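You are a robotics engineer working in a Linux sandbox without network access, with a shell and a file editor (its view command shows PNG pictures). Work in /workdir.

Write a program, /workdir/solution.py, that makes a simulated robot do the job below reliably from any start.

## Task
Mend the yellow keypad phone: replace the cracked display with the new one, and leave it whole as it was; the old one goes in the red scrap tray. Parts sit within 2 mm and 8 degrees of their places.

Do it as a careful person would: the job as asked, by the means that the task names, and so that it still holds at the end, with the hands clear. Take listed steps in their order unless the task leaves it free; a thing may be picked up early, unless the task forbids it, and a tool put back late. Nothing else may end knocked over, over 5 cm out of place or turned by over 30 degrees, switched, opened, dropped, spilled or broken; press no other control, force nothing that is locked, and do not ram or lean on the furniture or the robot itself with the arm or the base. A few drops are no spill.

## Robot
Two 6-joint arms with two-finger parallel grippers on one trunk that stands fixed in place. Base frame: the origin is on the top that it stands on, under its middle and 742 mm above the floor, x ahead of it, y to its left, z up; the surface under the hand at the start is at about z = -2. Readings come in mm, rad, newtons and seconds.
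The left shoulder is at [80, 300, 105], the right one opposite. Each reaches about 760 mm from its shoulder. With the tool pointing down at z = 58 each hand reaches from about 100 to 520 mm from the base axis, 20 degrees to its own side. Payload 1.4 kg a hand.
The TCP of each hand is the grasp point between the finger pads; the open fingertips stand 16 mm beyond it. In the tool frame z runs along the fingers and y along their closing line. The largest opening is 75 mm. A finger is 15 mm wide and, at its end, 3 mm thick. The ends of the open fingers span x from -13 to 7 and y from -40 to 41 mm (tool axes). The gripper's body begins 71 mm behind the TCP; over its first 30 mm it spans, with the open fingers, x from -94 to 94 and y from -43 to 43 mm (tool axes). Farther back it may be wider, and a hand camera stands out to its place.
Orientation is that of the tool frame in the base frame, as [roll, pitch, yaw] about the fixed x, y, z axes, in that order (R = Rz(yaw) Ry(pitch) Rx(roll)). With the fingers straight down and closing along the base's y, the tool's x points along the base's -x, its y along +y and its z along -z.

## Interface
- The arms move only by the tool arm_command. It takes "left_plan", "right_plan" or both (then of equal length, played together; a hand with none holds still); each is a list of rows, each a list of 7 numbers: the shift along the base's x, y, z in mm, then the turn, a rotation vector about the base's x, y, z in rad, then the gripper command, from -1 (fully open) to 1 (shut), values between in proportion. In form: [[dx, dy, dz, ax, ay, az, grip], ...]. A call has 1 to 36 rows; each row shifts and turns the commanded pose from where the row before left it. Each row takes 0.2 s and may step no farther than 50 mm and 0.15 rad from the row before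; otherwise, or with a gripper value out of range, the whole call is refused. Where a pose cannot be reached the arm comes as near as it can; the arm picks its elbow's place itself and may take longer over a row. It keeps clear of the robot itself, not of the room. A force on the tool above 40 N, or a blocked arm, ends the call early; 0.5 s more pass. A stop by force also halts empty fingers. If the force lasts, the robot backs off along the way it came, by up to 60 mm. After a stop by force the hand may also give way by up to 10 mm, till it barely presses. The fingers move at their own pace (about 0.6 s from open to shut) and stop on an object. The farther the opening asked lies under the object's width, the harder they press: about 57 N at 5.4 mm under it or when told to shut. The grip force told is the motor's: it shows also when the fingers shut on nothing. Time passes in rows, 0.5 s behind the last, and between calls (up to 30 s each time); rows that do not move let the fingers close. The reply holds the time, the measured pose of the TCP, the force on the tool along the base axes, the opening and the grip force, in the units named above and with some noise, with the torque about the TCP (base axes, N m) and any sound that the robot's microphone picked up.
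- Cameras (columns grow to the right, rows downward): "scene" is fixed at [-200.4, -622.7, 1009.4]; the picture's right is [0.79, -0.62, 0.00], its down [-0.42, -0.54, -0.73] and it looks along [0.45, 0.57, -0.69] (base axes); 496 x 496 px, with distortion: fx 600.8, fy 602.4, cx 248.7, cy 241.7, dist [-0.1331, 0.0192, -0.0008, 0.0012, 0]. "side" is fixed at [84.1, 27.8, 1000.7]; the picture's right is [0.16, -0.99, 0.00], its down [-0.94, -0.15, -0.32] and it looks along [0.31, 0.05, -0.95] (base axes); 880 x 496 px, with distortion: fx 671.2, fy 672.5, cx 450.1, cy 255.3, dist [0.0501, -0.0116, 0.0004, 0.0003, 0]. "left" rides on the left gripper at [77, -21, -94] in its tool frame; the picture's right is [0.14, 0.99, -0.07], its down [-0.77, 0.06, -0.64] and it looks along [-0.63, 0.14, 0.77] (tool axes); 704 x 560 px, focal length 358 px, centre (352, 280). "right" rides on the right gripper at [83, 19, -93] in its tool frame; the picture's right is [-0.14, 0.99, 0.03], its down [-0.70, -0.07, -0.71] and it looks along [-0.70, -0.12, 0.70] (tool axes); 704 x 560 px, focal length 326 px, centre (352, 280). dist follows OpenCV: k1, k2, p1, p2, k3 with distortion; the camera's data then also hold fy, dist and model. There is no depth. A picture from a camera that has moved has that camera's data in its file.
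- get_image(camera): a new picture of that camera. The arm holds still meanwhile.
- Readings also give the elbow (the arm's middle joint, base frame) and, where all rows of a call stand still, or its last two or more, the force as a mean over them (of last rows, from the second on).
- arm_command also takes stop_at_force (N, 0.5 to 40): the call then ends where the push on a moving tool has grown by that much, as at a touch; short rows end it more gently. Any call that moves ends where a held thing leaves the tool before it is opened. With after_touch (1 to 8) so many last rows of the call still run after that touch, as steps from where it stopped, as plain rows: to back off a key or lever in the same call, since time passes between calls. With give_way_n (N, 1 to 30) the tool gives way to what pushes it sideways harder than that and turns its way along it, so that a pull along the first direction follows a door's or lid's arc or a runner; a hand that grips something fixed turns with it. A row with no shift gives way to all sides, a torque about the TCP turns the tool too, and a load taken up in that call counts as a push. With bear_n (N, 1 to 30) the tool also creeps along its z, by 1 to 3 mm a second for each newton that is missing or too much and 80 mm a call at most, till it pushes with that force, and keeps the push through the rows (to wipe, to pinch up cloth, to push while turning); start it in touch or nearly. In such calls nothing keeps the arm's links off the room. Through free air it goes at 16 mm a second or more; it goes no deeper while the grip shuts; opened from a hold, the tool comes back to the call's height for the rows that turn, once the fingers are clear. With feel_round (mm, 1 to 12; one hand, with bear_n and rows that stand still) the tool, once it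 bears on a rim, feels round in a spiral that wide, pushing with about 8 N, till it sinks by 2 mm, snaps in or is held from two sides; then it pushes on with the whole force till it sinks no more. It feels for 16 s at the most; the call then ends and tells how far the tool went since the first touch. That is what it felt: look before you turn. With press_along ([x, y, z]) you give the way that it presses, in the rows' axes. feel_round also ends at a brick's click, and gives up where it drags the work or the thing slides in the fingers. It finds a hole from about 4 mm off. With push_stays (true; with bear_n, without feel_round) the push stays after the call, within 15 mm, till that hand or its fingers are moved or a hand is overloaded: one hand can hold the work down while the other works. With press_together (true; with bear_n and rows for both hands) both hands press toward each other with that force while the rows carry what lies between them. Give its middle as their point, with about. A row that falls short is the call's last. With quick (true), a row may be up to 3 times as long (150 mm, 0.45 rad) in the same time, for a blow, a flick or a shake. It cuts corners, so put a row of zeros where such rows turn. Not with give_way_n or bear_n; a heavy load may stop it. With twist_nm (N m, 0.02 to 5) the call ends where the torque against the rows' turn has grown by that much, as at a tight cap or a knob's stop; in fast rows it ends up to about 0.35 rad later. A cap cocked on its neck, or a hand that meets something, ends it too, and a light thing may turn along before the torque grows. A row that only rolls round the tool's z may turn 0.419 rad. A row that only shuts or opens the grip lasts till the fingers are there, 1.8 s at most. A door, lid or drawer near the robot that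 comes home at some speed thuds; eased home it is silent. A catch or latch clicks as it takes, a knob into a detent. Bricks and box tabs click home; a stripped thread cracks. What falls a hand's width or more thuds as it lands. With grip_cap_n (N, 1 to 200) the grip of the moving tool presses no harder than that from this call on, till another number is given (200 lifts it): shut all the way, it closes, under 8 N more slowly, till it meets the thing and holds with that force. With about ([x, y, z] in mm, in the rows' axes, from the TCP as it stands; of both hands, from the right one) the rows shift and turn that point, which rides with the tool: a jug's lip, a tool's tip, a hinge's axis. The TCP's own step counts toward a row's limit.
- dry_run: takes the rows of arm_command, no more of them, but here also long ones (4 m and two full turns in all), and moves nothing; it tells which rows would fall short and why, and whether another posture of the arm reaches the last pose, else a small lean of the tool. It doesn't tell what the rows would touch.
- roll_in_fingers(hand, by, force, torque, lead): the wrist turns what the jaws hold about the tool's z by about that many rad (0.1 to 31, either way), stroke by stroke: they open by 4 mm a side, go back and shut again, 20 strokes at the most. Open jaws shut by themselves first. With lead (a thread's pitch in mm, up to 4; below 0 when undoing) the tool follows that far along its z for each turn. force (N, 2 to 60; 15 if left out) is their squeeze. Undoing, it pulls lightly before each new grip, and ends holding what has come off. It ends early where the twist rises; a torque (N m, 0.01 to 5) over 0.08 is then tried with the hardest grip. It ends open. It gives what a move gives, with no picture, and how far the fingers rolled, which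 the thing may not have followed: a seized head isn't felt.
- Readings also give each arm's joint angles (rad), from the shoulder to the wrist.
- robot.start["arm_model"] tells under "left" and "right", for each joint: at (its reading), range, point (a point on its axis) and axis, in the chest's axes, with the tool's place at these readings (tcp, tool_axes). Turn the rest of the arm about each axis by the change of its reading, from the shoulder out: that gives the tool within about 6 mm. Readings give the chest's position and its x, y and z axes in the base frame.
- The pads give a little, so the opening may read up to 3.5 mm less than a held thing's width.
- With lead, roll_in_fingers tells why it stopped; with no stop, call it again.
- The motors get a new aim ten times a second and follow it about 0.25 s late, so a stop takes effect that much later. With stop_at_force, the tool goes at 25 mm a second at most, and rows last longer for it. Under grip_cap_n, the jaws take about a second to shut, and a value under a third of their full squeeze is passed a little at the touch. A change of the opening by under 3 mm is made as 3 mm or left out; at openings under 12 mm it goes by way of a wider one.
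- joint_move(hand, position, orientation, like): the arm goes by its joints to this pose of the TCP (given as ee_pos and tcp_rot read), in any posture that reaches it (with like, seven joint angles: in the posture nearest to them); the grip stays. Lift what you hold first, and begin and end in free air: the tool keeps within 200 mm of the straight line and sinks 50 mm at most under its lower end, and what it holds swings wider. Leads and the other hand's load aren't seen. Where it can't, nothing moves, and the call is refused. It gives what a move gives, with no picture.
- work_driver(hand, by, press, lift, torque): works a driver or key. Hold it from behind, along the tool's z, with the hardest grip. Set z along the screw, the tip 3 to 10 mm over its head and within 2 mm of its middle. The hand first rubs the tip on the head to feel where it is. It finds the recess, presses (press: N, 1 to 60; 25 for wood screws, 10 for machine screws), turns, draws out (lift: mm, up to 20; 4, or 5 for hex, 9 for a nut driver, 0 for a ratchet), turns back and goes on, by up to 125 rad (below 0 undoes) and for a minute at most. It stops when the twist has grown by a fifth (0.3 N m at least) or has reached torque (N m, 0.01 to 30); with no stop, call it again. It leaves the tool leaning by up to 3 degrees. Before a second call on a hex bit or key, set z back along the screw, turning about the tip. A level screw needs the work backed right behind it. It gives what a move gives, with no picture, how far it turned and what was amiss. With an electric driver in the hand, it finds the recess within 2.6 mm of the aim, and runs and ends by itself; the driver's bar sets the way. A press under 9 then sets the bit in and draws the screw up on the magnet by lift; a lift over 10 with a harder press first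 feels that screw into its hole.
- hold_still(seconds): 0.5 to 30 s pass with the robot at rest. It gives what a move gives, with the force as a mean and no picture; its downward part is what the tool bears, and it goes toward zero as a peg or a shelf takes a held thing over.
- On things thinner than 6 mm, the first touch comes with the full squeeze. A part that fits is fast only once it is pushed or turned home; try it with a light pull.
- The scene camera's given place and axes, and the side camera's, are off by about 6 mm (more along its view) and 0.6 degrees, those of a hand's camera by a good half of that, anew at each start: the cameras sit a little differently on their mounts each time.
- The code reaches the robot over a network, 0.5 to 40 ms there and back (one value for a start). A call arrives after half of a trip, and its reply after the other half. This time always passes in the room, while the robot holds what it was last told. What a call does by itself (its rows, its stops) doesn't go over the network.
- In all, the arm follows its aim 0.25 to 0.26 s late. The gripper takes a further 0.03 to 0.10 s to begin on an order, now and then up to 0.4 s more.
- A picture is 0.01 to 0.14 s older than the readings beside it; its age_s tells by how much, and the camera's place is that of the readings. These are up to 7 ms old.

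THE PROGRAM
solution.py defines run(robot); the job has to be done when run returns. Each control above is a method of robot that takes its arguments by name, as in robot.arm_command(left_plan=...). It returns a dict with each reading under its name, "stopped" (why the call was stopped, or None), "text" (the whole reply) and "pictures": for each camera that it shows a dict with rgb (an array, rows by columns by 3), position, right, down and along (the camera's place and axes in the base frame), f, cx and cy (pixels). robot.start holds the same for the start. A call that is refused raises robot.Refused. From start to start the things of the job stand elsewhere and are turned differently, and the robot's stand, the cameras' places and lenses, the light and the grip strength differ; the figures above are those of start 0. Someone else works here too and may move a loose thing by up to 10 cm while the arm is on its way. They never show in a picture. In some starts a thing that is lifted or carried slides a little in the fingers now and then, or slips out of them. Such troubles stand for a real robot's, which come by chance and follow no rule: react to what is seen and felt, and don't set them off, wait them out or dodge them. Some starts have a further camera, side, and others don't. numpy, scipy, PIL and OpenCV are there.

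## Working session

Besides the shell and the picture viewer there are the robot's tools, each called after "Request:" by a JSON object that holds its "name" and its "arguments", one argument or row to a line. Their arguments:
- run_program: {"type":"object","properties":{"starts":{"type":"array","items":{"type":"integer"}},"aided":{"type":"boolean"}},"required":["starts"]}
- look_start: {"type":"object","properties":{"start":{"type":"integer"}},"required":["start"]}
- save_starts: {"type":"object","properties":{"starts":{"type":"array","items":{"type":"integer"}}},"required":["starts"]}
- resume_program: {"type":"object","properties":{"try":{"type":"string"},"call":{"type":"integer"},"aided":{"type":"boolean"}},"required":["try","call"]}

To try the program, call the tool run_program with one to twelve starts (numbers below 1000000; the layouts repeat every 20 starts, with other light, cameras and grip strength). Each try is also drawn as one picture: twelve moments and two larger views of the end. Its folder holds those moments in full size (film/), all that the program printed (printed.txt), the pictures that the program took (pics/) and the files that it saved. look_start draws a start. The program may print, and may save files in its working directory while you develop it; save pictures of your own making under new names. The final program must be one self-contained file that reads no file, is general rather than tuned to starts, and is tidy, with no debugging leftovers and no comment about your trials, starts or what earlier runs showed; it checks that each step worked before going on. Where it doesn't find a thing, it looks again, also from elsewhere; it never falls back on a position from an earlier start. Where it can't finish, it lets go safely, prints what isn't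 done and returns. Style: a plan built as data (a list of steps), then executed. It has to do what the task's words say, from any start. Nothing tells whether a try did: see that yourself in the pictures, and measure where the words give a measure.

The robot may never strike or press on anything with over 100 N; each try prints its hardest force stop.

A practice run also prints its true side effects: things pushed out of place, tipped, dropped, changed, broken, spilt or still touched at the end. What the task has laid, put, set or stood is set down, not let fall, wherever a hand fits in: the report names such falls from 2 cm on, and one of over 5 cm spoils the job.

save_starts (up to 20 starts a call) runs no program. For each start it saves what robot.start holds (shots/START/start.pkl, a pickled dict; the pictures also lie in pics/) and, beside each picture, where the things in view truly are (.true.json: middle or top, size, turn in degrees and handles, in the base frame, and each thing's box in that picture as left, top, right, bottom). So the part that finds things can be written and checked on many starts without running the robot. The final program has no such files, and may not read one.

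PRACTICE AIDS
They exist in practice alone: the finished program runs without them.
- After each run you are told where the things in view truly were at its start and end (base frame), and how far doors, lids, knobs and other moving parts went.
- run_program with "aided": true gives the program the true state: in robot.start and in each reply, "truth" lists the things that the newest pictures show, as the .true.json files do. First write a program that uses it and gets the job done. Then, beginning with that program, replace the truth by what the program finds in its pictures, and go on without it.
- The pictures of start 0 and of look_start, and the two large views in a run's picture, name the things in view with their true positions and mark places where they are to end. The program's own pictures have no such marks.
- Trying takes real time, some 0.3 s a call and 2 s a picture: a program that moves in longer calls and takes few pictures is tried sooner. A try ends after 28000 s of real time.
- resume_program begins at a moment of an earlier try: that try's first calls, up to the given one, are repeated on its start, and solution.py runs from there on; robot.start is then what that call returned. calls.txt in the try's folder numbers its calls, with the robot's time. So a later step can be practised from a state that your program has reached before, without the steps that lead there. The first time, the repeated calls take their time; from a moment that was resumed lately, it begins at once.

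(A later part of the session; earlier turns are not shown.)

Request:
{"name": "run_program", "arguments": {
  "starts": [60,68,69,74,75,70,52,53,56,58,59,45]
}}

```text
start 60: the program ran to its end; ended at 1143 s after 592 calls; force stops 0; side effects: none; picture: runs/061_start60/film.png
truly, at the start (base frame, mm): new display middle [440.0, 91.0, 11.0], turned -90.0 degrees; keypad phone front middle [360.0, 244.0, 27.0], turned -86.0 degrees; yellow phone cover middle [360.0, 244.0, 31.0], turned -86.0 degrees; red scrap tray top [424.0, 398.0, 2.0], turned -93.0 degrees; small main board middle [445.0, -197.0, 11.0], turned -86.0 degrees; small phone frame middle [333.0, -206.0, 11.0], turned -86.0 degrees; red scrap tray middle [424.0, 398.0, 9.0], turned -93.0 degrees; rear camera middle [503.0, -211.0, 12.0], turned -86.0 degrees; blue parts mat middle [391.0, -150.0, 4.0], turned -86.0 degrees; phone earpiece middle [500.0, -165.0, 11.0], turned -86.0 degrees; sim reader middle [380.0, -128.0, 11.0], turned -86.0 degrees; large shield middle [441.0, -126.0, 11.0], turned -86.0 degrees; vibration motor middle [328.0, -132.0, 11.0], turned -86.0 degrees; front camera middle [497.0, -119.0, 11.0], turned -86.0 degrees; leaflet middle [638.0, 277.0, 128.0], turned -85.0 degrees; memory card reader middle [377.0, -82.0, 11.0], turned -86.0 degrees
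truly, at the end (base frame, mm): new display middle [381.0, 245.0, 26.0], turned -86.0 degrees; keypad phone front middle [360.0, 244.0, 27.0], turned -86.0 degrees; yellow phone cover middle [360.0, 244.0, 31.0], turned -86.0 degrees; cracked display middle [428.0, 397.0, 4.0], turned -95.0 degrees; red scrap tray top [424.0, 398.0, 2.0], turned -93.0 degrees; small main board middle [445.0, -197.0, 11.0], turned -86.0 degrees; small phone frame middle [333.0, -206.0, 11.0], turned -86.0 degrees; rear camera middle [503.0, -211.0, 12.0], turned -86.0 degrees; blue parts mat middle [391.0, -150.0, 4.0], turned -86.0 degrees; phone earpiece middle [500.0, -165.0, 11.0], turned -86.0 degrees; sim reader middle [380.0, -128.0, 11.0], turned -86.0 degrees; large shield middle [441.0, -126.0, 11.0], turned -86.0 degrees; vibration motor middle [328.0, -132.0, 11.0], turned -86.0 degrees; grey parts mat middle [352.0, 59.0, 4.0], turned -90.0 degrees; red scrap tray middle [424.0, 398.0, 9.0], turned -93.0 degrees; front camera middle [497.0, -119.0, 11.0], turned -86.0 degrees
park cradle: the arm stopped (stopped in row 4 (left hand): the held thing left the tool; the commanded pose is now the measured one)
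park cradle: the arm stopped (stopped in row 4 (left hand): the held thing left the tool; the commanded pose is now the measured one)
park cradle: the arm stopped (stopped in row 3 (left hand): the held thing left the tool; the commanded pose is now the measured one)
The phone is mended and the cracked display lies in the tray.

start 68: the program ran to its end; ended at 998 s after 523 calls; force stops 0; side effects: none; picture: runs/061_start68/film.png
truly, at the start (base frame, mm): new display middle [352.0, 80.0, 4.0], turned -83.0 degrees; yellow phone cover middle [236.0, 191.0, 21.0], turned -76.0 degrees; red scrap tray top [287.0, 374.0, -5.0], turned -72.0 degrees; leaflet middle [484.0, 299.0, 118.0], turned -78.0 degrees; small main board middle [405.0, -224.0, 3.0], turned -76.0 degrees; rear camera middle [471.0, -226.0, 4.0], turned -76.0 degrees; small phone frame middle [281.0, -257.0, 3.0], turned -76.0 degrees; phone earpiece middle [461.0, -182.0, 3.0], turned -76.0 degrees; blue parts mat middle [336.0, -191.0, -4.0], turned -76.0 degrees; large shield middle [389.0, -158.0, 3.0], turned -76.0 degrees; sim reader middle [321.0, -173.0, 3.0], turned -76.0 degrees; front camera middle [450.0, -139.0, 3.0], turned -76.0 degrees; small shield middle [377.0, -111.0, 3.0], turned -76.0 degrees; memory card reader middle [310.0, -130.0, 3.0], turned -76.0 degrees; red scrap tray middle [287.0, 374.0, 1.0], turned -72.0 degrees; headphone jack middle [440.0, -98.0, 4.0], turned -76.0 degrees
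truly, at the end (base frame, mm): new display middle [255.0, 195.0, 17.0], turned -76.0 degrees; keypad phone front middle [236.0, 191.0, 17.0], turned -76.0 degrees; yellow phone cover middle [236.0, 191.0, 21.0], turned -76.0 degrees; cracked display middle [290.0, 379.0, -4.0], turned -67.0 degrees; red scrap tray top [287.0, 374.0, -5.0], turned -72.0 degrees; small main board middle [405.0, -224.0, 3.0], turned -76.0 degrees; rear camera middle [471.0, -226.0, 4.0], turned -76.0 degrees; small phone frame middle [281.0, -257.0, 3.0], turned -76.0 degrees; phone earpiece middle [461.0, -182.0, 3.0], turned -76.0 degrees; blue parts mat middle [336.0, -191.0, -4.0], turned -76.0 degrees; grey parts mat middle [267.0, 42.0, -4.0], turned -83.0 degrees; large shield middle [389.0, -158.0, 3.0], turned -76.0 degrees; sim reader middle [321.0, -173.0, 3.0], turned -76.0 degrees; front camera middle [450.0, -139.0, 3.0], turned -76.0 degrees; small shield middle [377.0, -111.0, 3.0], turned -76.0 degrees; memory card reader middle [310.0, -130.0, 3.0], turned -76.0 degrees
The phone is mended and the cracked display lies in the tray.

start 69: the program ran to its end; ended at 1257 s after 631 calls; force stops 0; side effects: none; picture: runs/061_start69/film.png
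truly, at the start (base frame, mm): new display middle [341.0, 113.0, 10.0], turned -79.0 degrees; yellow phone cover middle [227.0, 232.0, 31.0], turned -76.0 degrees; red scrap tray top [275.0, 414.0, 1.0], turned -74.0 degrees; leaflet middle [503.0, 254.0, 123.0], turned -78.0 degrees; small main board middle [393.0, -188.0, 10.0], turned -76.0 degrees; rear camera middle [451.0, -193.0, 11.0], turned -76.0 degrees; small phone frame middle [285.0, -218.0, 10.0], turned -76.0 degrees; phone earpiece middle [439.0, -146.0, 10.0], turned -76.0 degrees; blue parts mat middle [330.0, -149.0, 3.0], turned -76.0 degrees; large shield middle [374.0, -116.0, 10.0], turned -76.0 degrees; sim reader middle [315.0, -129.0, 10.0], turned -76.0 degrees; front camera middle [427.0, -98.0, 10.0], turned -76.0 degrees; vibration motor middle [266.0, -142.0, 10.0], turned -76.0 degrees; grey parts mat middle [254.0, 66.0, 3.0], turned -79.0 degrees; leaflet middle [649.0, -288.0, 123.0], turned -75.0 degrees; red scrap tray middle [275.0, 414.0, 8.0], turned -74.0 degrees
truly, at the end (base frame, mm): new display middle [248.0, 237.0, 26.0], turned -76.0 degrees; keypad phone front middle [227.0, 232.0, 27.0], turned -76.0 degrees; yellow phone cover middle [227.0, 232.0, 31.0], turned -76.0 degrees; cracked display middle [278.0, 416.0, 3.0], turned -76.0 degrees; red scrap tray top [275.0, 414.0, 1.0], turned -74.0 degrees; small main board middle [393.0, -188.0, 10.0], turned -76.0 degrees; rear camera middle [451.0, -193.0, 11.0], turned -76.0 degrees; grey parts mat middle [254.0, 66.0, 3.0], turned -79.0 degrees; small phone frame middle [285.0, -218.0, 10.0], turned -76.0 degrees; phone earpiece middle [439.0, -146.0, 10.0], turned -76.0 degrees; blue parts mat middle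 [330.0, -149.0, 3.0], turned -76.0 degrees; large shield middle [374.0, -116.0, 10.0], turned -76.0 degrees; sim reader middle [315.0, -129.0, 10.0], turned -76.0 degrees; front camera middle [427.0, -98.0, 10.0], turned -76.0 degrees; vibration motor middle [266.0, -142.0, 10.0], turned -76.0 degrees; red scrap tray middle [275.0, 414.0, 8.0], turned -74.0 degrees
park board: the arm stopped (stopped in row 6 (left hand): the held thing left the tool; the commanded pose is now the measured one)
park board: the fingers missed the board
The phone is mended and the cracked display lies in the tray.

start 74: the program ran to its end; ended at 1135 s after 540 calls; force stops 0; side effects: none; picture: runs/061_start74/film.png
truly, at the start (base frame, mm): new display middle [423.0, -89.0, 11.0], turned -95.0 degrees; keypad phone front middle [375.0, 73.0, 25.0], turned -96.0 degrees; yellow phone cover middle [375.0, 73.0, 29.0], turned -96.0 degrees; red scrap tray top [490.0, 190.0, 1.0], turned -108.0 degrees; large shield middle [395.0, -306.0, 10.0], turned -96.0 degrees; small shield middle [401.0, -255.0, 10.0], turned -96.0 degrees; front camera middle [458.0, -309.0, 11.0], turned -96.0 degrees; headphone jack middle [463.0, -264.0, 11.0], turned -96.0 degrees; sim reader middle [328.0, -296.0, 10.0], turned -96.0 degrees; memory card reader middle [333.0, -249.0, 10.0], turned -96.0 degrees; phone earpiece middle [453.0, -356.0, 11.0], turned -96.0 degrees; small main board middle [388.0, -377.0, 10.0], turned -96.0 degrees; blue parts mat middle [336.0, -320.0, 3.0], turned -96.0 degrees; rear camera middle [448.0, -403.0, 11.0], turned -96.0 degrees; red scrap tray middle [490.0, 190.0, 8.0], turned -108.0 degrees; small phone frame middle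 [263.0, -365.0, 11.0], turned -96.0 degrees
truly, at the end (base frame, mm): new display middle [423.0, -89.0, 11.0], turned -95.0 degrees; long circuit board middle [208.0, -27.0, 2.0], turned -98.0 degrees; blue phone battery middle [255.0, 86.0, 0.0], turned -97.0 degrees; keypad phone front middle [375.0, 73.0, 25.0], turned -96.0 degrees; speaker module middle [393.0, 232.0, 0.0], turned -97.0 degrees; antenna module middle [272.0, 145.0, 0.0], turned -96.0 degrees; battery cradle middle [322.0, 231.0, -1.0], turned -96.0 degrees; yellow phone cover middle [354.0, 166.0, 4.0], turned -96.0 degrees; red scrap tray top [490.0, 190.0, 1.0], turned -108.0 degrees; large shield middle [395.0, -306.0, 10.0], turned -96.0 degrees; small shield middle [401.0, -255.0, 10.0], turned -96.0 degrees; front camera middle [458.0, -309.0, 11.0], turned -96.0 degrees; headphone jack middle [463.0, -264.0, 11.0], turned -96.0 degrees; sim reader middle [328.0, -296.0, 10.0], turned -96.0 degrees; memory card reader middle [333.0, -249.0, 10.0], turned -96.0 degrees; phone earpiece middle [453.0, -356.0, 11.0], turned -96.0 degrees
park cradle: the arm stopped (stopped in row 4 (left hand): the held thing left the tool; the commanded pose is now the measured one)
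park board: the arm stopped (stopped in row 4 (left hand): the held thing left the tool; the commanded pose is now the measured one)
park board: the arm stopped (stopped in row 6 (left hand): the held thing left the tool; the commanded pose is now the measured one)
park board: the arm stopped (stopped in row 4 (left hand): the held thing left the tool; the commanded pose is now the measured one)
park board: the fingers missed the board
park board: the fingers missed the board
park board: the fingers missed the board
park board: the fingers missed the board
park board: the fingers missed the board
park board: the fingers missed the board
park board: the arm stopped (stopped in row 4 (left hand): the held thing left the tool; the commanded pose is now the measured one)
Not done: park board, scrap cracked display, lay_in new display, mount board, snap_on cradle, snap_on speaker, snap_on antenna, mount battery, snap_on cover

start 75: the program ran to its end; ended at 1043 s after 539 calls; force stops 0; side effects: none; picture: runs/061_start75/film.png
truly, at the start (base frame, mm): new display middle [345.0, 62.0, 7.0], turned -100.0 degrees; keypad phone front middle [349.0, 185.0, 25.0], turned -84.0 degrees; yellow phone cover middle [349.0, 185.0, 30.0], turned -84.0 degrees; red scrap tray top [440.0, 342.0, -2.0], turned -91.0 degrees; red scrap tray middle [440.0, 342.0, 5.0], turned -91.0 degrees; small phone frame middle [334.0, -264.0, 7.0], turned -84.0 degrees; small main board middle [461.0, -248.0, 6.0], turned -84.0 degrees; blue parts mat middle [397.0, -207.0, 0.0], turned -84.0 degrees; sim reader middle [384.0, -188.0, 7.0], turned -84.0 degrees; vibration motor middle [326.0, -194.0, 7.0], turned -84.0 degrees; large shield middle [453.0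, -182.0, 6.0], turned -84.0 degrees; rear camera middle [526.0, -258.0, 8.0], turned -84.0 degrees; phone earpiece middle [521.0, -215.0, 7.0], turned -84.0 degrees; memory card reader middle [380.0, -144.0, 7.0], turned -84.0 degrees; small shield middle [448.0, -134.0, 6.0], turned -84.0 degrees; front camera middle [516.0, -171.0, 7.0], turned -84.0 degrees
truly, at the end (base frame, mm): new display middle [371.0, 187.0, 24.0], turned -84.0 degrees; keypad phone front middle [349.0, 185.0, 25.0], turned -84.0 degrees; yellow phone cover middle [349.0, 185.0, 30.0], turned -84.0 degrees; cracked display middle [439.0, 343.0, 0.0], turned -93.0 degrees; red scrap tray top [440.0, 342.0, -2.0], turned -91.0 degrees; small phone frame middle [334.0, -264.0, 7.0], turned -84.0 degrees; small main board middle [461.0, -248.0, 6.0], turned -84.0 degrees; blue parts mat middle [397.0, -207.0, 0.0], turned -84.0 degrees; sim reader middle [384.0, -188.0, 7.0], turned -84.0 degrees; vibration motor middle [326.0, -194.0, 7.0], turned -84.0 degrees; large shield middle [453.0, -182.0, 6.0], turned -84.0 degrees; rear camera middle [526.0, -258.0, 8.0], turned -84.0 degrees; grey parts mat middle [242.0, 50.0, 0.0], turned -100.0 degrees; phone earpiece middle [521.0, -215.0, 7.0], turned -84.0 degrees; memory card reader middle [380.0, -144.0, 7.0], turned -84.0 degrees; small shield middle [448.0, -134.0, 6.0], turned -84.0 degrees
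mount board: the board is not in its seat
mount battery: the arm stopped (stopped in row 13 (left hand): the held thing left the tool; the commanded pose is now the measured one)
The phone is mended and the cracked display lies in the tray.

start 70: the program ran to its end; ended at 971 s after 518 calls; force stops 0; side effects: none; picture: runs/061_start70/film.png
truly, at the start (base frame, mm): new display middle [371.0, -52.0, 12.0], turned -88.0 degrees; keypad phone front middle [311.0, 95.0, 29.0], turned -91.0 degrees; yellow phone cover middle [311.0, 95.0, 34.0], turned -91.0 degrees; red scrap tray top [407.0, 255.0, 2.0], turned -97.0 degrees; front camera middle [428.0, -280.0, 13.0], turned -91.0 degrees; large shield middle [365.0, -283.0, 12.0], turned -91.0 degrees; red scrap tray middle [407.0, 255.0, 9.0], turned -97.0 degrees; phone earpiece middle [427.0, -323.0, 12.0], turned -91.0 degrees; headphone jack middle [429.0, -239.0, 13.0], turned -91.0 degrees; small shield middle [366.0, -236.0, 12.0], turned -91.0 degrees; small main board middle [364.0, -348.0, 12.0], turned -91.0 degrees; rear camera middle [426.0, -366.0, 13.0], turned -91.0 degrees; sim reader middle [297.0, -279.0, 12.0], turned -91.0 degrees; blue parts mat middle [307.0, -300.0, 4.0], turned -91.0 degrees; memory card reader middle [298.0, -236.0, 12.0], turned -91.0 degrees; vibration motor middle [239.0, -278.0, 12.0], turned -91.0 degrees
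truly, at the end (base frame, mm): new display middle [333.0, 94.0, 29.0], turned -91.0 degrees; keypad phone front middle [311.0, 95.0, 29.0], turned -91.0 degrees; yellow phone cover middle [311.0, 95.0, 34.0], turned -91.0 degrees; cracked display middle [411.0, 257.0, 4.0], turned -100.0 degrees; red scrap tray top [407.0, 255.0, 2.0], turned -97.0 degrees; front camera middle [428.0, -280.0, 13.0], turned -91.0 degrees; large shield middle [365.0, -283.0, 12.0], turned -91.0 degrees; phone earpiece middle [427.0, -323.0, 12.0], turned -91.0 degrees; headphone jack middle [429.0, -239.0, 13.0], turned -91.0 degrees; small shield middle [366.0, -236.0, 12.0], turned -91.0 degrees; small main board middle [364.0, -348.0, 12.0], turned -91.0 degrees; rear camera middle [426.0, -366.0, 13.0], turned -91.0 degrees; sim reader middle [297.0, -279.0, 12.0], turned -91.0 degrees; blue parts mat middle [307.0, -300.0, 4.0], turned -91.0 degrees; memory card reader middle [298.0, -236.0, 12.0], turned -91.0 degrees; vibration motor middle [239.0, -278.0, 12.0], turned -91.0 degrees
The phone is mended and the cracked display lies in the tray.

start 52: the program ran to its end; ended at 1119 s after 547 calls; force stops 0; side effects: none; picture: runs/061_start52/film.png
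truly, at the start (base frame, mm): new display middle [448.0, -46.0, 3.0], turned -90.0 degrees; keypad phone front middle [381.0, 110.0, 19.0], turned -95.0 degrees; yellow phone cover middle [381.0, 110.0, 23.0], turned -95.0 degrees; red scrap tray top [489.0, 235.0, -5.0], turned -100.0 degrees; large shield middle [413.0, -268.0, 3.0], turned -95.0 degrees; small main board middle [408.0, -340.0, 3.0], turned -95.0 degrees; sim reader middle [345.0, -260.0, 3.0], turned -95.0 degrees; blue parts mat middle [354.0, -284.0, -4.0], turned -95.0 degrees; phone earpiece middle [473.0, -316.0, 3.0], turned -95.0 degrees; small shield middle [418.0, -217.0, 3.0], turned -95.0 degrees; front camera middle [477.0, -269.0, 3.0], turned -95.0 degrees; memory card reader middle [349.0, -213.0, 3.0], turned -95.0 degrees; rear camera middle [469.0, -363.0, 4.0], turned -95.0 degrees; headphone jack middle [481.0, -224.0, 4.0], turned -95.0 degrees; red scrap tray middle [489.0, 235.0, 1.0], turned -100.0 degrees; vibration motor middle [287.0, -256.0, 3.0], turned -95.0 degrees
truly, at the end (base frame, mm): new display middle [401.0, 108.0, 18.0], turned -95.0 degrees; keypad phone front middle [381.0, 110.0, 19.0], turned -95.0 degrees; yellow phone cover middle [381.0, 110.0, 23.0], turned -95.0 degrees; cracked display middle [491.0, 237.0, -3.0], turned -95.0 degrees; red scrap tray top [489.0, 235.0, -5.0], turned -100.0 degrees; large shield middle [413.0, -268.0, 3.0], turned -95.0 degrees; small main board middle [408.0, -340.0, 3.0], turned -95.0 degrees; sim reader middle [345.0, -260.0, 3.0], turned -95.0 degrees; blue parts mat middle [354.0, -284.0, -4.0], turned -95.0 degrees; phone earpiece middle [473.0, -316.0, 3.0], turned -95.0 degrees; small shield middle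 [418.0, -217.0, 3.0], turned -95.0 degrees; front camera middle [477.0, -269.0, 3.0], turned -95.0 degrees; memory card reader middle [349.0, -213.0, 3.0], turned -95.0 degrees; rear camera middle [469.0, -363.0, 4.0], turned -95.0 degrees; headphone jack middle [481.0, -224.0, 4.0], turned -95.0 degrees; vibration motor middle [287.0, -256.0, 3.0], turned -95.0 degrees
The phone is mended and the cracked display lies in the tray.

start 53: the program ran to its end; ended at 1000 s after 514 calls; force stops 0; side effects: none; picture: runs/061_start53/film.png
truly, at the start (base frame, mm): new display middle [342.0, 76.0, 10.0], turned -81.0 degrees; keypad phone front middle [310.0, 199.0, 25.0], turned -85.0 degrees; yellow phone cover middle [310.0, 199.0, 30.0], turned -85.0 degrees; red scrap tray top [371.0, 334.0, 2.0], turned -87.0 degrees; small main board middle [411.0, -241.0, 11.0], turned -85.0 degrees; red scrap tray middle [371.0, 334.0, 9.0], turned -87.0 degrees; rear camera middle [473.0, -255.0, 12.0], turned -85.0 degrees; phone earpiece middle [469.0, -207.0, 11.0], turned -85.0 degrees; small phone frame middle [289.0, -254.0, 11.0], turned -85.0 degrees; blue parts mat middle [350.0, -194.0, 4.0], turned -85.0 degrees; large shield middle [404.0, -169.0, 11.0], turned -85.0 degrees; sim reader middle [338.0, -172.0, 11.0], turned -85.0 degrees; front camera middle [465.0, -159.0, 12.0], turned -85.0 degrees; vibration motor middle [282.0, -177.0, 11.0], turned -85.0 degrees; leaflet middle [575.0, 193.0, 124.0], turned -81.0 degrees; small shield middle [400.0, -117.0, 11.0], turned -85.0 degrees
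truly, at the end (base frame, mm): new display middle [330.0, 200.0, 25.0], turned -85.0 degrees; keypad phone front middle [310.0, 199.0, 25.0], turned -85.0 degrees; yellow phone cover middle [310.0, 199.0, 30.0], turned -85.0 degrees; cracked display middle [376.0, 336.0, 4.0], turned -85.0 degrees; red scrap tray top [371.0, 334.0, 2.0], turned -87.0 degrees; small main board middle [411.0, -241.0, 11.0], turned -85.0 degrees; rear camera middle [473.0, -255.0, 12.0], turned -85.0 degrees; phone earpiece middle [469.0, -207.0, 11.0], turned -85.0 degrees; small phone frame middle [289.0, -254.0, 11.0], turned -85.0 degrees; blue parts mat middle [350.0, -194.0, 4.0], turned -85.0 degrees; large shield middle [404.0, -169.0, 11.0], turned -85.0 degrees; sim reader middle [338.0, -172.0, 11.0], turned -85.0 degrees; front camera middle [465.0, -159.0, 12.0], turned -85.0 degrees; grey parts mat middle [246.0, 29.0, 3.0], turned -81.0 degrees; vibration motor middle [282.0, -177.0, 11.0], turned -85.0 degrees; red scrap tray middle [371.0, 334.0, 9.0], turned -87.0 degrees
The phone is mended and the cracked display lies in the tray.

start 56: the program ran to its end; ended at 1142 s after 566 calls; force stops 0; side effects: none; picture: runs/061_start56/film.png
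truly, at the start (base frame, mm): new display middle [416.0, 72.0, 9.0], turned -79.0 degrees; keypad phone front middle [286.0, 186.0, 26.0], turned -78.0 degrees; yellow phone cover middle [286.0, 186.0, 31.0], turned -78.0 degrees; red scrap tray top [350.0, 331.0, -1.0], turned -76.0 degrees; red scrap tray middle [350.0, 331.0, 6.0], turned -76.0 degrees; small main board middle [438.0, -236.0, 7.0], turned -78.0 degrees; small phone frame middle [314.0, -264.0, 8.0], turned -78.0 degrees; blue parts mat middle [371.0, -200.0, 0.0], turned -78.0 degrees; rear camera middle [503.0, -241.0, 8.0], turned -78.0 degrees; sim reader middle [357.0, -181.0, 7.0], turned -78.0 degrees; large shield middle [424.0, -169.0, 7.0], turned -78.0 degrees; leaflet middle [569.0, 244.0, 128.0], turned -78.0 degrees; phone earpiece middle [494.0, -197.0, 7.0], turned -78.0 degrees; vibration motor middle [300.0, -193.0, 7.0], turned -78.0 degrees; memory card reader middle [347.0, -137.0, 7.0], turned -78.0 degrees; front camera middle [485.0, -153.0, 8.0], turned -78.0 degrees
truly, at the end (base frame, mm): new display middle [308.0, 190.0, 25.0], turned -78.0 degrees; keypad phone front middle [286.0, 186.0, 26.0], turned -78.0 degrees; yellow phone cover middle [286.0, 186.0, 31.0], turned -78.0 degrees; cracked display middle [355.0, 329.0, 1.0], turned -78.0 degrees; red scrap tray top [350.0, 331.0, -1.0], turned -76.0 degrees; small main board middle [438.0, -236.0, 7.0], turned -78.0 degrees; small phone frame middle [314.0, -264.0, 8.0], turned -78.0 degrees; blue parts mat middle [371.0, -200.0, 0.0], turned -78.0 degrees; rear camera middle [503.0, -241.0, 8.0], turned -78.0 degrees; sim reader middle [357.0, -181.0, 7.0], turned -78.0 degrees; large shield middle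 [424.0, -169.0, 7.0], turned -78.0 degrees; phone earpiece middle [494.0, -197.0, 7.0], turned -78.0 degrees; vibration motor middle [300.0, -193.0, 7.0], turned -78.0 degrees; memory card reader middle [347.0, -137.0, 7.0], turned -78.0 degrees; front camera middle [485.0, -153.0, 8.0], turned -78.0 degrees; grey parts mat middle [327.0, 21.0, 1.0], turned -79.0 degrees
mount battery: the battery is not in its seat
The phone is mended and the cracked display lies in the tray.

start 58: the program ran to its end; ended at 1015 s after 508 calls; force stops 0; side effects: none; picture: runs/061_start58/film.png
truly, at the start (base frame, mm): new display middle [350.0, -35.0, 8.0], turned -97.0 degrees; keypad phone front middle [298.0, 117.0, 25.0], turned -90.0 degrees; yellow phone cover middle [298.0, 117.0, 29.0], turned -90.0 degrees; red scrap tray top [400.0, 267.0, -1.0], turned -71.0 degrees; phone earpiece middle [416.0, -299.0, 8.0], turned -90.0 degrees; red scrap tray middle [400.0, 267.0, 6.0], turned -71.0 degrees; front camera middle [416.0, -255.0, 8.0], turned -90.0 degrees; rear camera middle [415.0, -343.0, 9.0], turned -90.0 degrees; large shield middle [357.0, -259.0, 8.0], turned -90.0 degrees; small main board middle [357.0, -326.0, 8.0], turned -90.0 degrees; headphone jack middle [416.0, -213.0, 8.0], turned -90.0 degrees; small shield middle [357.0, -211.0, 8.0], turned -90.0 degrees; sim reader middle [293.0, -257.0, 8.0], turned -90.0 degrees; blue parts mat middle [303.0, -278.0, 1.0], turned -90.0 degrees; memory card reader middle [293.0, -213.0, 8.0], turned -90.0 degrees; vibration motor middle [239.0, -257.0, 8.0], turned -90.0 degrees
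truly, at the end (base frame, mm): keypad phone front middle [298.0, 117.0, 25.0], turned -90.0 degrees; yellow phone cover middle [298.0, 117.0, 29.0], turned -90.0 degrees; cracked display middle [404.0, 268.0, 1.0], turned -72.0 degrees; red scrap tray top [400.0, 267.0, -1.0], turned -71.0 degrees; phone earpiece middle [416.0, -299.0, 8.0], turned -90.0 degrees; front camera middle [416.0, -255.0, 8.0], turned -90.0 degrees; rear camera middle [415.0, -343.0, 9.0], turned -90.0 degrees; large shield middle [357.0, -259.0, 8.0], turned -90.0 degrees; small main board middle [357.0, -326.0, 8.0], turned -90.0 degrees; headphone jack middle [416.0, -213.0, 8.0], turned -90.0 degrees; small shield middle [357.0, -211.0, 8.0], turned -90.0 degrees; sim reader middle [293.0, -257.0, 8.0], turned -90.0 degrees; blue parts mat middle [303.0, -278.0, 1.0], turned -90.0 degrees; memory card reader middle [293.0, -213.0, 8.0], turned -90.0 degrees; vibration motor middle [239.0, -257.0, 8.0], turned -90.0 degrees; small phone frame middle [239.0, -328.0, 8.0], turned -90.0 degrees
The phone is mended and the cracked display lies in the tray.

start 59: the program ran to its end; ended at 1036 s after 496 calls; force stops 0; side effects: none; picture: runs/061_start59/film.png
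truly, at the start (base frame, mm): new display middle [366.0, -32.0, 6.0], turned -104.0 degrees; yellow phone cover middle [283.0, 113.0, 26.0], turned -92.0 degrees; red scrap tray top [353.0, 254.0, -2.0], turned -111.0 degrees; phone earpiece middle [387.0, -306.0, 8.0], turned -92.0 degrees; front camera middle [388.0, -263.0, 8.0], turned -92.0 degrees; rear camera middle [385.0, -350.0, 9.0], turned -92.0 degrees; red scrap tray middle [353.0, 254.0, 4.0], turned -111.0 degrees; headphone jack middle [390.0, -222.0, 8.0], turned -92.0 degrees; large shield middle [329.0, -265.0, 7.0], turned -92.0 degrees; small main board middle [327.0, -331.0, 7.0], turned -92.0 degrees; small shield middle [331.0, -218.0, 7.0], turned -92.0 degrees; sim reader middle [266.0, -261.0, 8.0], turned -92.0 degrees; blue parts mat middle [275.0, -282.0, 0.0], turned -92.0 degrees; memory card reader middle [267.0, -217.0, 8.0], turned -92.0 degrees; vibration motor middle [212.0, -259.0, 8.0], turned -92.0 degrees; small phone frame middle [209.0, -329.0, 8.0], turned -92.0 degrees
truly, at the end (base frame, mm): new display middle [366.0, -34.0, 6.0], turned -104.0 degrees; key mat middle [261.0, 114.0, 21.0], turned -92.0 degrees; long circuit board middle [298.0, 43.0, -3.0], turned -100.0 degrees; blue phone battery middle [161.0, 107.0, -3.0], turned -92.0 degrees; keypad phone front middle [283.0, 113.0, 21.0], turned -92.0 degrees; speaker module middle [112.0, 115.0, -3.0], turned -92.0 degrees; antenna module middle [184.0, 166.0, -3.0], turned -92.0 degrees; battery cradle middle [275.0, -7.0, 6.0], turned -104.0 degrees; yellow phone cover middle [226.0, 235.0, 1.0], turned -92.0 degrees; cracked display middle [303.0, 112.0, 21.0], turned -92.0 degrees; red scrap tray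 top [353.0, 254.0, -2.0], turned -111.0 degrees; phone earpiece middle [387.0, -306.0, 8.0], turned -92.0 degrees; front camera middle [388.0, -263.0, 8.0], turned -92.0 degrees; rear camera middle [385.0, -350.0, 9.0], turned -92.0 degrees; headphone jack middle [390.0, -222.0, 8.0], turned -92.0 degrees; large shield middle [329.0, -265.0, 7.0], turned -92.0 degrees
park board: the arm stopped (stopped in row 6 (left hand): the held thing left the tool; the commanded pose is now the measured one)
park board: the fingers missed the board
park board: the fingers missed the board
park board: the fingers missed the board
park board: the fingers missed the board
park board: the fingers missed the board
park board: the fingers missed the board
park board: the fingers missed the board
park board: the fingers missed the board
park board: the fingers missed the board
Not done: park board, scrap cracked display, lay_in new display, mount board, snap_on cradle, snap_on speaker, snap_on antenna, mount battery, snap_on cover

start 45: the program ran to its end; ended at 939 s after 503 calls; force stops 0; side effects: none; picture: runs/061_start45/film.png
truly, at the start (base frame, mm): new display middle [426.0, 53.0, 8.0], turned -95.0 degrees; keypad phone front middle [356.0, 169.0, 22.0], turned -95.0 degrees; yellow phone cover middle [356.0, 169.0, 26.0], turned -95.0 degrees; red scrap tray top [461.0, 331.0, -2.0], turned -92.0 degrees; rear camera middle [429.0, -297.0, 9.0], turned -95.0 degrees; small main board middle [375.0, -276.0, 7.0], turned -95.0 degrees; phone earpiece middle [433.0, -255.0, 8.0], turned -95.0 degrees; red scrap tray middle [461.0, 331.0, 5.0], turned -92.0 degrees; large shield middle [381.0, -211.0, 8.0], turned -95.0 degrees; front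 camera middle [436.0, -212.0, 8.0], turned -95.0 degrees; blue parts mat middle [328.0, -225.0, 0.0], turned -95.0 degrees; sim reader middle [321.0, -204.0, 8.0], turned -95.0 degrees; headphone jack middle [440.0, -171.0, 8.0], turned -95.0 degrees; small shield middle [384.0, -165.0, 8.0], turned -95.0 degrees; small phone frame middle [264.0, -269.0, 8.0], turned -95.0 degrees; memory card reader middle [324.0, -162.0, 8.0], turned -95.0 degrees
truly, at the end (base frame, mm): new display middle [375.0, 167.0, 21.0], turned -95.0 degrees; keypad phone front middle [356.0, 169.0, 22.0], turned -95.0 degrees; yellow phone cover middle [356.0, 169.0, 26.0], turned -95.0 degrees; cracked display middle [463.0, 332.0, 0.0], turned -95.0 degrees; red scrap tray top [461.0, 331.0, -2.0], turned -92.0 degrees; rear camera middle [429.0, -297.0, 9.0], turned -95.0 degrees; small main board middle [375.0, -276.0, 7.0], turned -95.0 degrees; phone earpiece middle [433.0, -255.0, 8.0], turned -95.0 degrees; large shield middle [381.0, -211.0, 8.0], turned -95.0 degrees; front camera middle [436.0, -212.0, 8.0], turned -95.0 degrees; blue parts mat middle [328.0, -225.0, 0.0], turned -95.0 degrees; sim reader middle [321.0, -204.0, 8.0], turned -95.0 degrees; headphone jack middle [440.0, -171.0, 8.0], turned -95.0 degrees; small shield middle [384.0, -165.0, 8.0], turned -95.0 degrees; small phone frame middle [264.0, -269.0, 8.0], turned -95.0 degrees; grey parts mat middle [333.0, 30.0, 0.0], turned -95.0 degrees
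lay_in new display: the arm stopped (stopped in row 12 (left hand): the held thing left the tool; the commanded pose is now the measured one)
The phone is mended and the cracked display lies in the tray.
```

```bash
cd /workdir && ./sm.sh 61 | head -80; cat lg.sh; cat sm.sh
```

```text
-- runs/061_start45 0.9499
298 546  the arm stopped the held thing left the tool
304 554 drag from [17. -7. 26. 0. 0. 1.] 12.0 by [-0. 3.] 12.0
-- runs/061_start52 0.9545
-- runs/061_start53 0.9351
-- runs/061_start56 1.0584
513 1036  the battery is not in its seat 
-- runs/061_start58 1.0106
-- runs/061_start59 0.9426
240 436  the arm stopped the held thing left the tool
248 448 drag from [-34. -53. 8. 11. 0. -4.] 12.0 by [-0. -6.] 12.0
255 468  the fingers missed the board 
261 477 drag from [-35. -50. 8. 16. 1. -8.] 12.0 by [8. -4.] 12.0
270 500  the fingers missed the board 
277 511 drag from [-35. -50. 8. 16. 1. -8.] 12.0 by [-0. -3.] 12.0
289 540 drag from [-35. -52. 8. 14. 1. -10.] 12.0 by [-10. -9.] 12.0
296 560  the fingers missed the board 
302 569 drag from [-35. -52. 8. 15. 1. -10.] 12.0 by [-10. -9.] 12.0
315 604 drag from [-36. -54. 9. 18. -0. -11.] 12.0 by [15. -6.] 12.0
323 626  the fingers missed the board 
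329 635 drag from [-36. -53. 9. 19. -0. -11.] 12.0 by [15. -6.] 12.0
342 668 drag from [-26. -56. 7. 13. 2. -12.] 12.0 by [16. -3.] 12.0
351 693  the fingers missed the board 
-- runs/061_start60 0.9853
215 393  the arm stopped the held thing left the tool
247 442  the arm stopped the held thing left the tool
285 510  the arm stopped the held thing left the tool
-- runs/061_start68 0.9216
-- runs/061_start69 1.0146
254 460  the arm stopped the held thing left the tool
260 467 drag from [-18. -65. 6. 14. -0. -0.] 10.5 by [8. 3.] 12.0
268 494  the fingers missed the board 
275 505 drag from [-18. -67. 0. 0. 0. -0.] 0.0 by [42. -0.] 12.0
291 551 drag from [34. -69. 0. 0. 0. -0.] 1.5 by [42. 2.] 12.0
308 599 drag from [86. -68. 0. 0. 0. -1.] 12.0 by [24. 3.] 12.0
-- runs/061_start70 1.0637
-- runs/061_start74 0.9451
234 443  the arm stopped the held thing left the tool
309 595  the arm stopped the held thing left the tool
317 604 drag from [-124. -121. 7. 0. 0. 0.] 12.0 by [-16. 24.] 12.0
326 629  the arm stopped the held thing left the tool
333 639 drag from [-125. -120. 7. 0. 0. -1.] 12.0 by [-16. 24.] 12.0
341 659  the arm stopped the held thing left the tool
348 670 drag from [-125. -119. 6. 0. 0. -2.] 12.0 by [-8. 10.] 12.0
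360 701 drag from [-126. -117. 7. -11. 0. -2.] 12.0 by [-15. 25.] 12.0
368 722  the fingers missed the board 
374 731 drag from [-126. -121. 7. -0. 0. -2.] 12.0 by [-15. 25.] 12.0
391 776 drag from [-128. -118. 7. -11. -0. -3.] 12.0 by [-15. 11.] 12.0
397 793  the fingers missed the board 
403 802 drag from [-128. -120. 7. -1. 0. -3.] 12.0 by [-15. 11.] 12.0
417 840 drag from [-133. -117. 7. -11. 0. -3.] 12.0 by [-23. 17.] 12.0
-- runs/061_start75 1.0603
351 682  the board is not in its seat 
481 936  the arm stopped the held thing left the tool
#!/bin/sh
# lg.sh run start from to [pattern to drop]
f=$(ls -d runs/$(printf %03d $1)_start$2)/debug.txt
awk -v a=$3 -v b=$4 '$1>=a && $1<=b' $f | grep -v "${5:-XXXX}" | sed -e 's/  */ /g' -e 's/\[ /[/g' -e 's/ \]/]/g' | cut -c1-190
#!/bin/sh
# sm.sh run: mishaps of all starts of a run
for d in runs/$(printf %03d $1)_start*; do echo "-- $d $(grep scale $d/debug.txt | tail -1 | awk '{print $4}')"; grep "MISHAP\|Error\| search\| drag" $d/debug.txt | sed -e 's/  */ /g' -e 's/\[ /[/g' -e 's/ \]/]/g' -e 's/(stopped in row.*hand): //' -e 's/; the commanded.*//' -e 's/!! MISHAP//' | cut -c1-120 | head -${2:-14}; done
```

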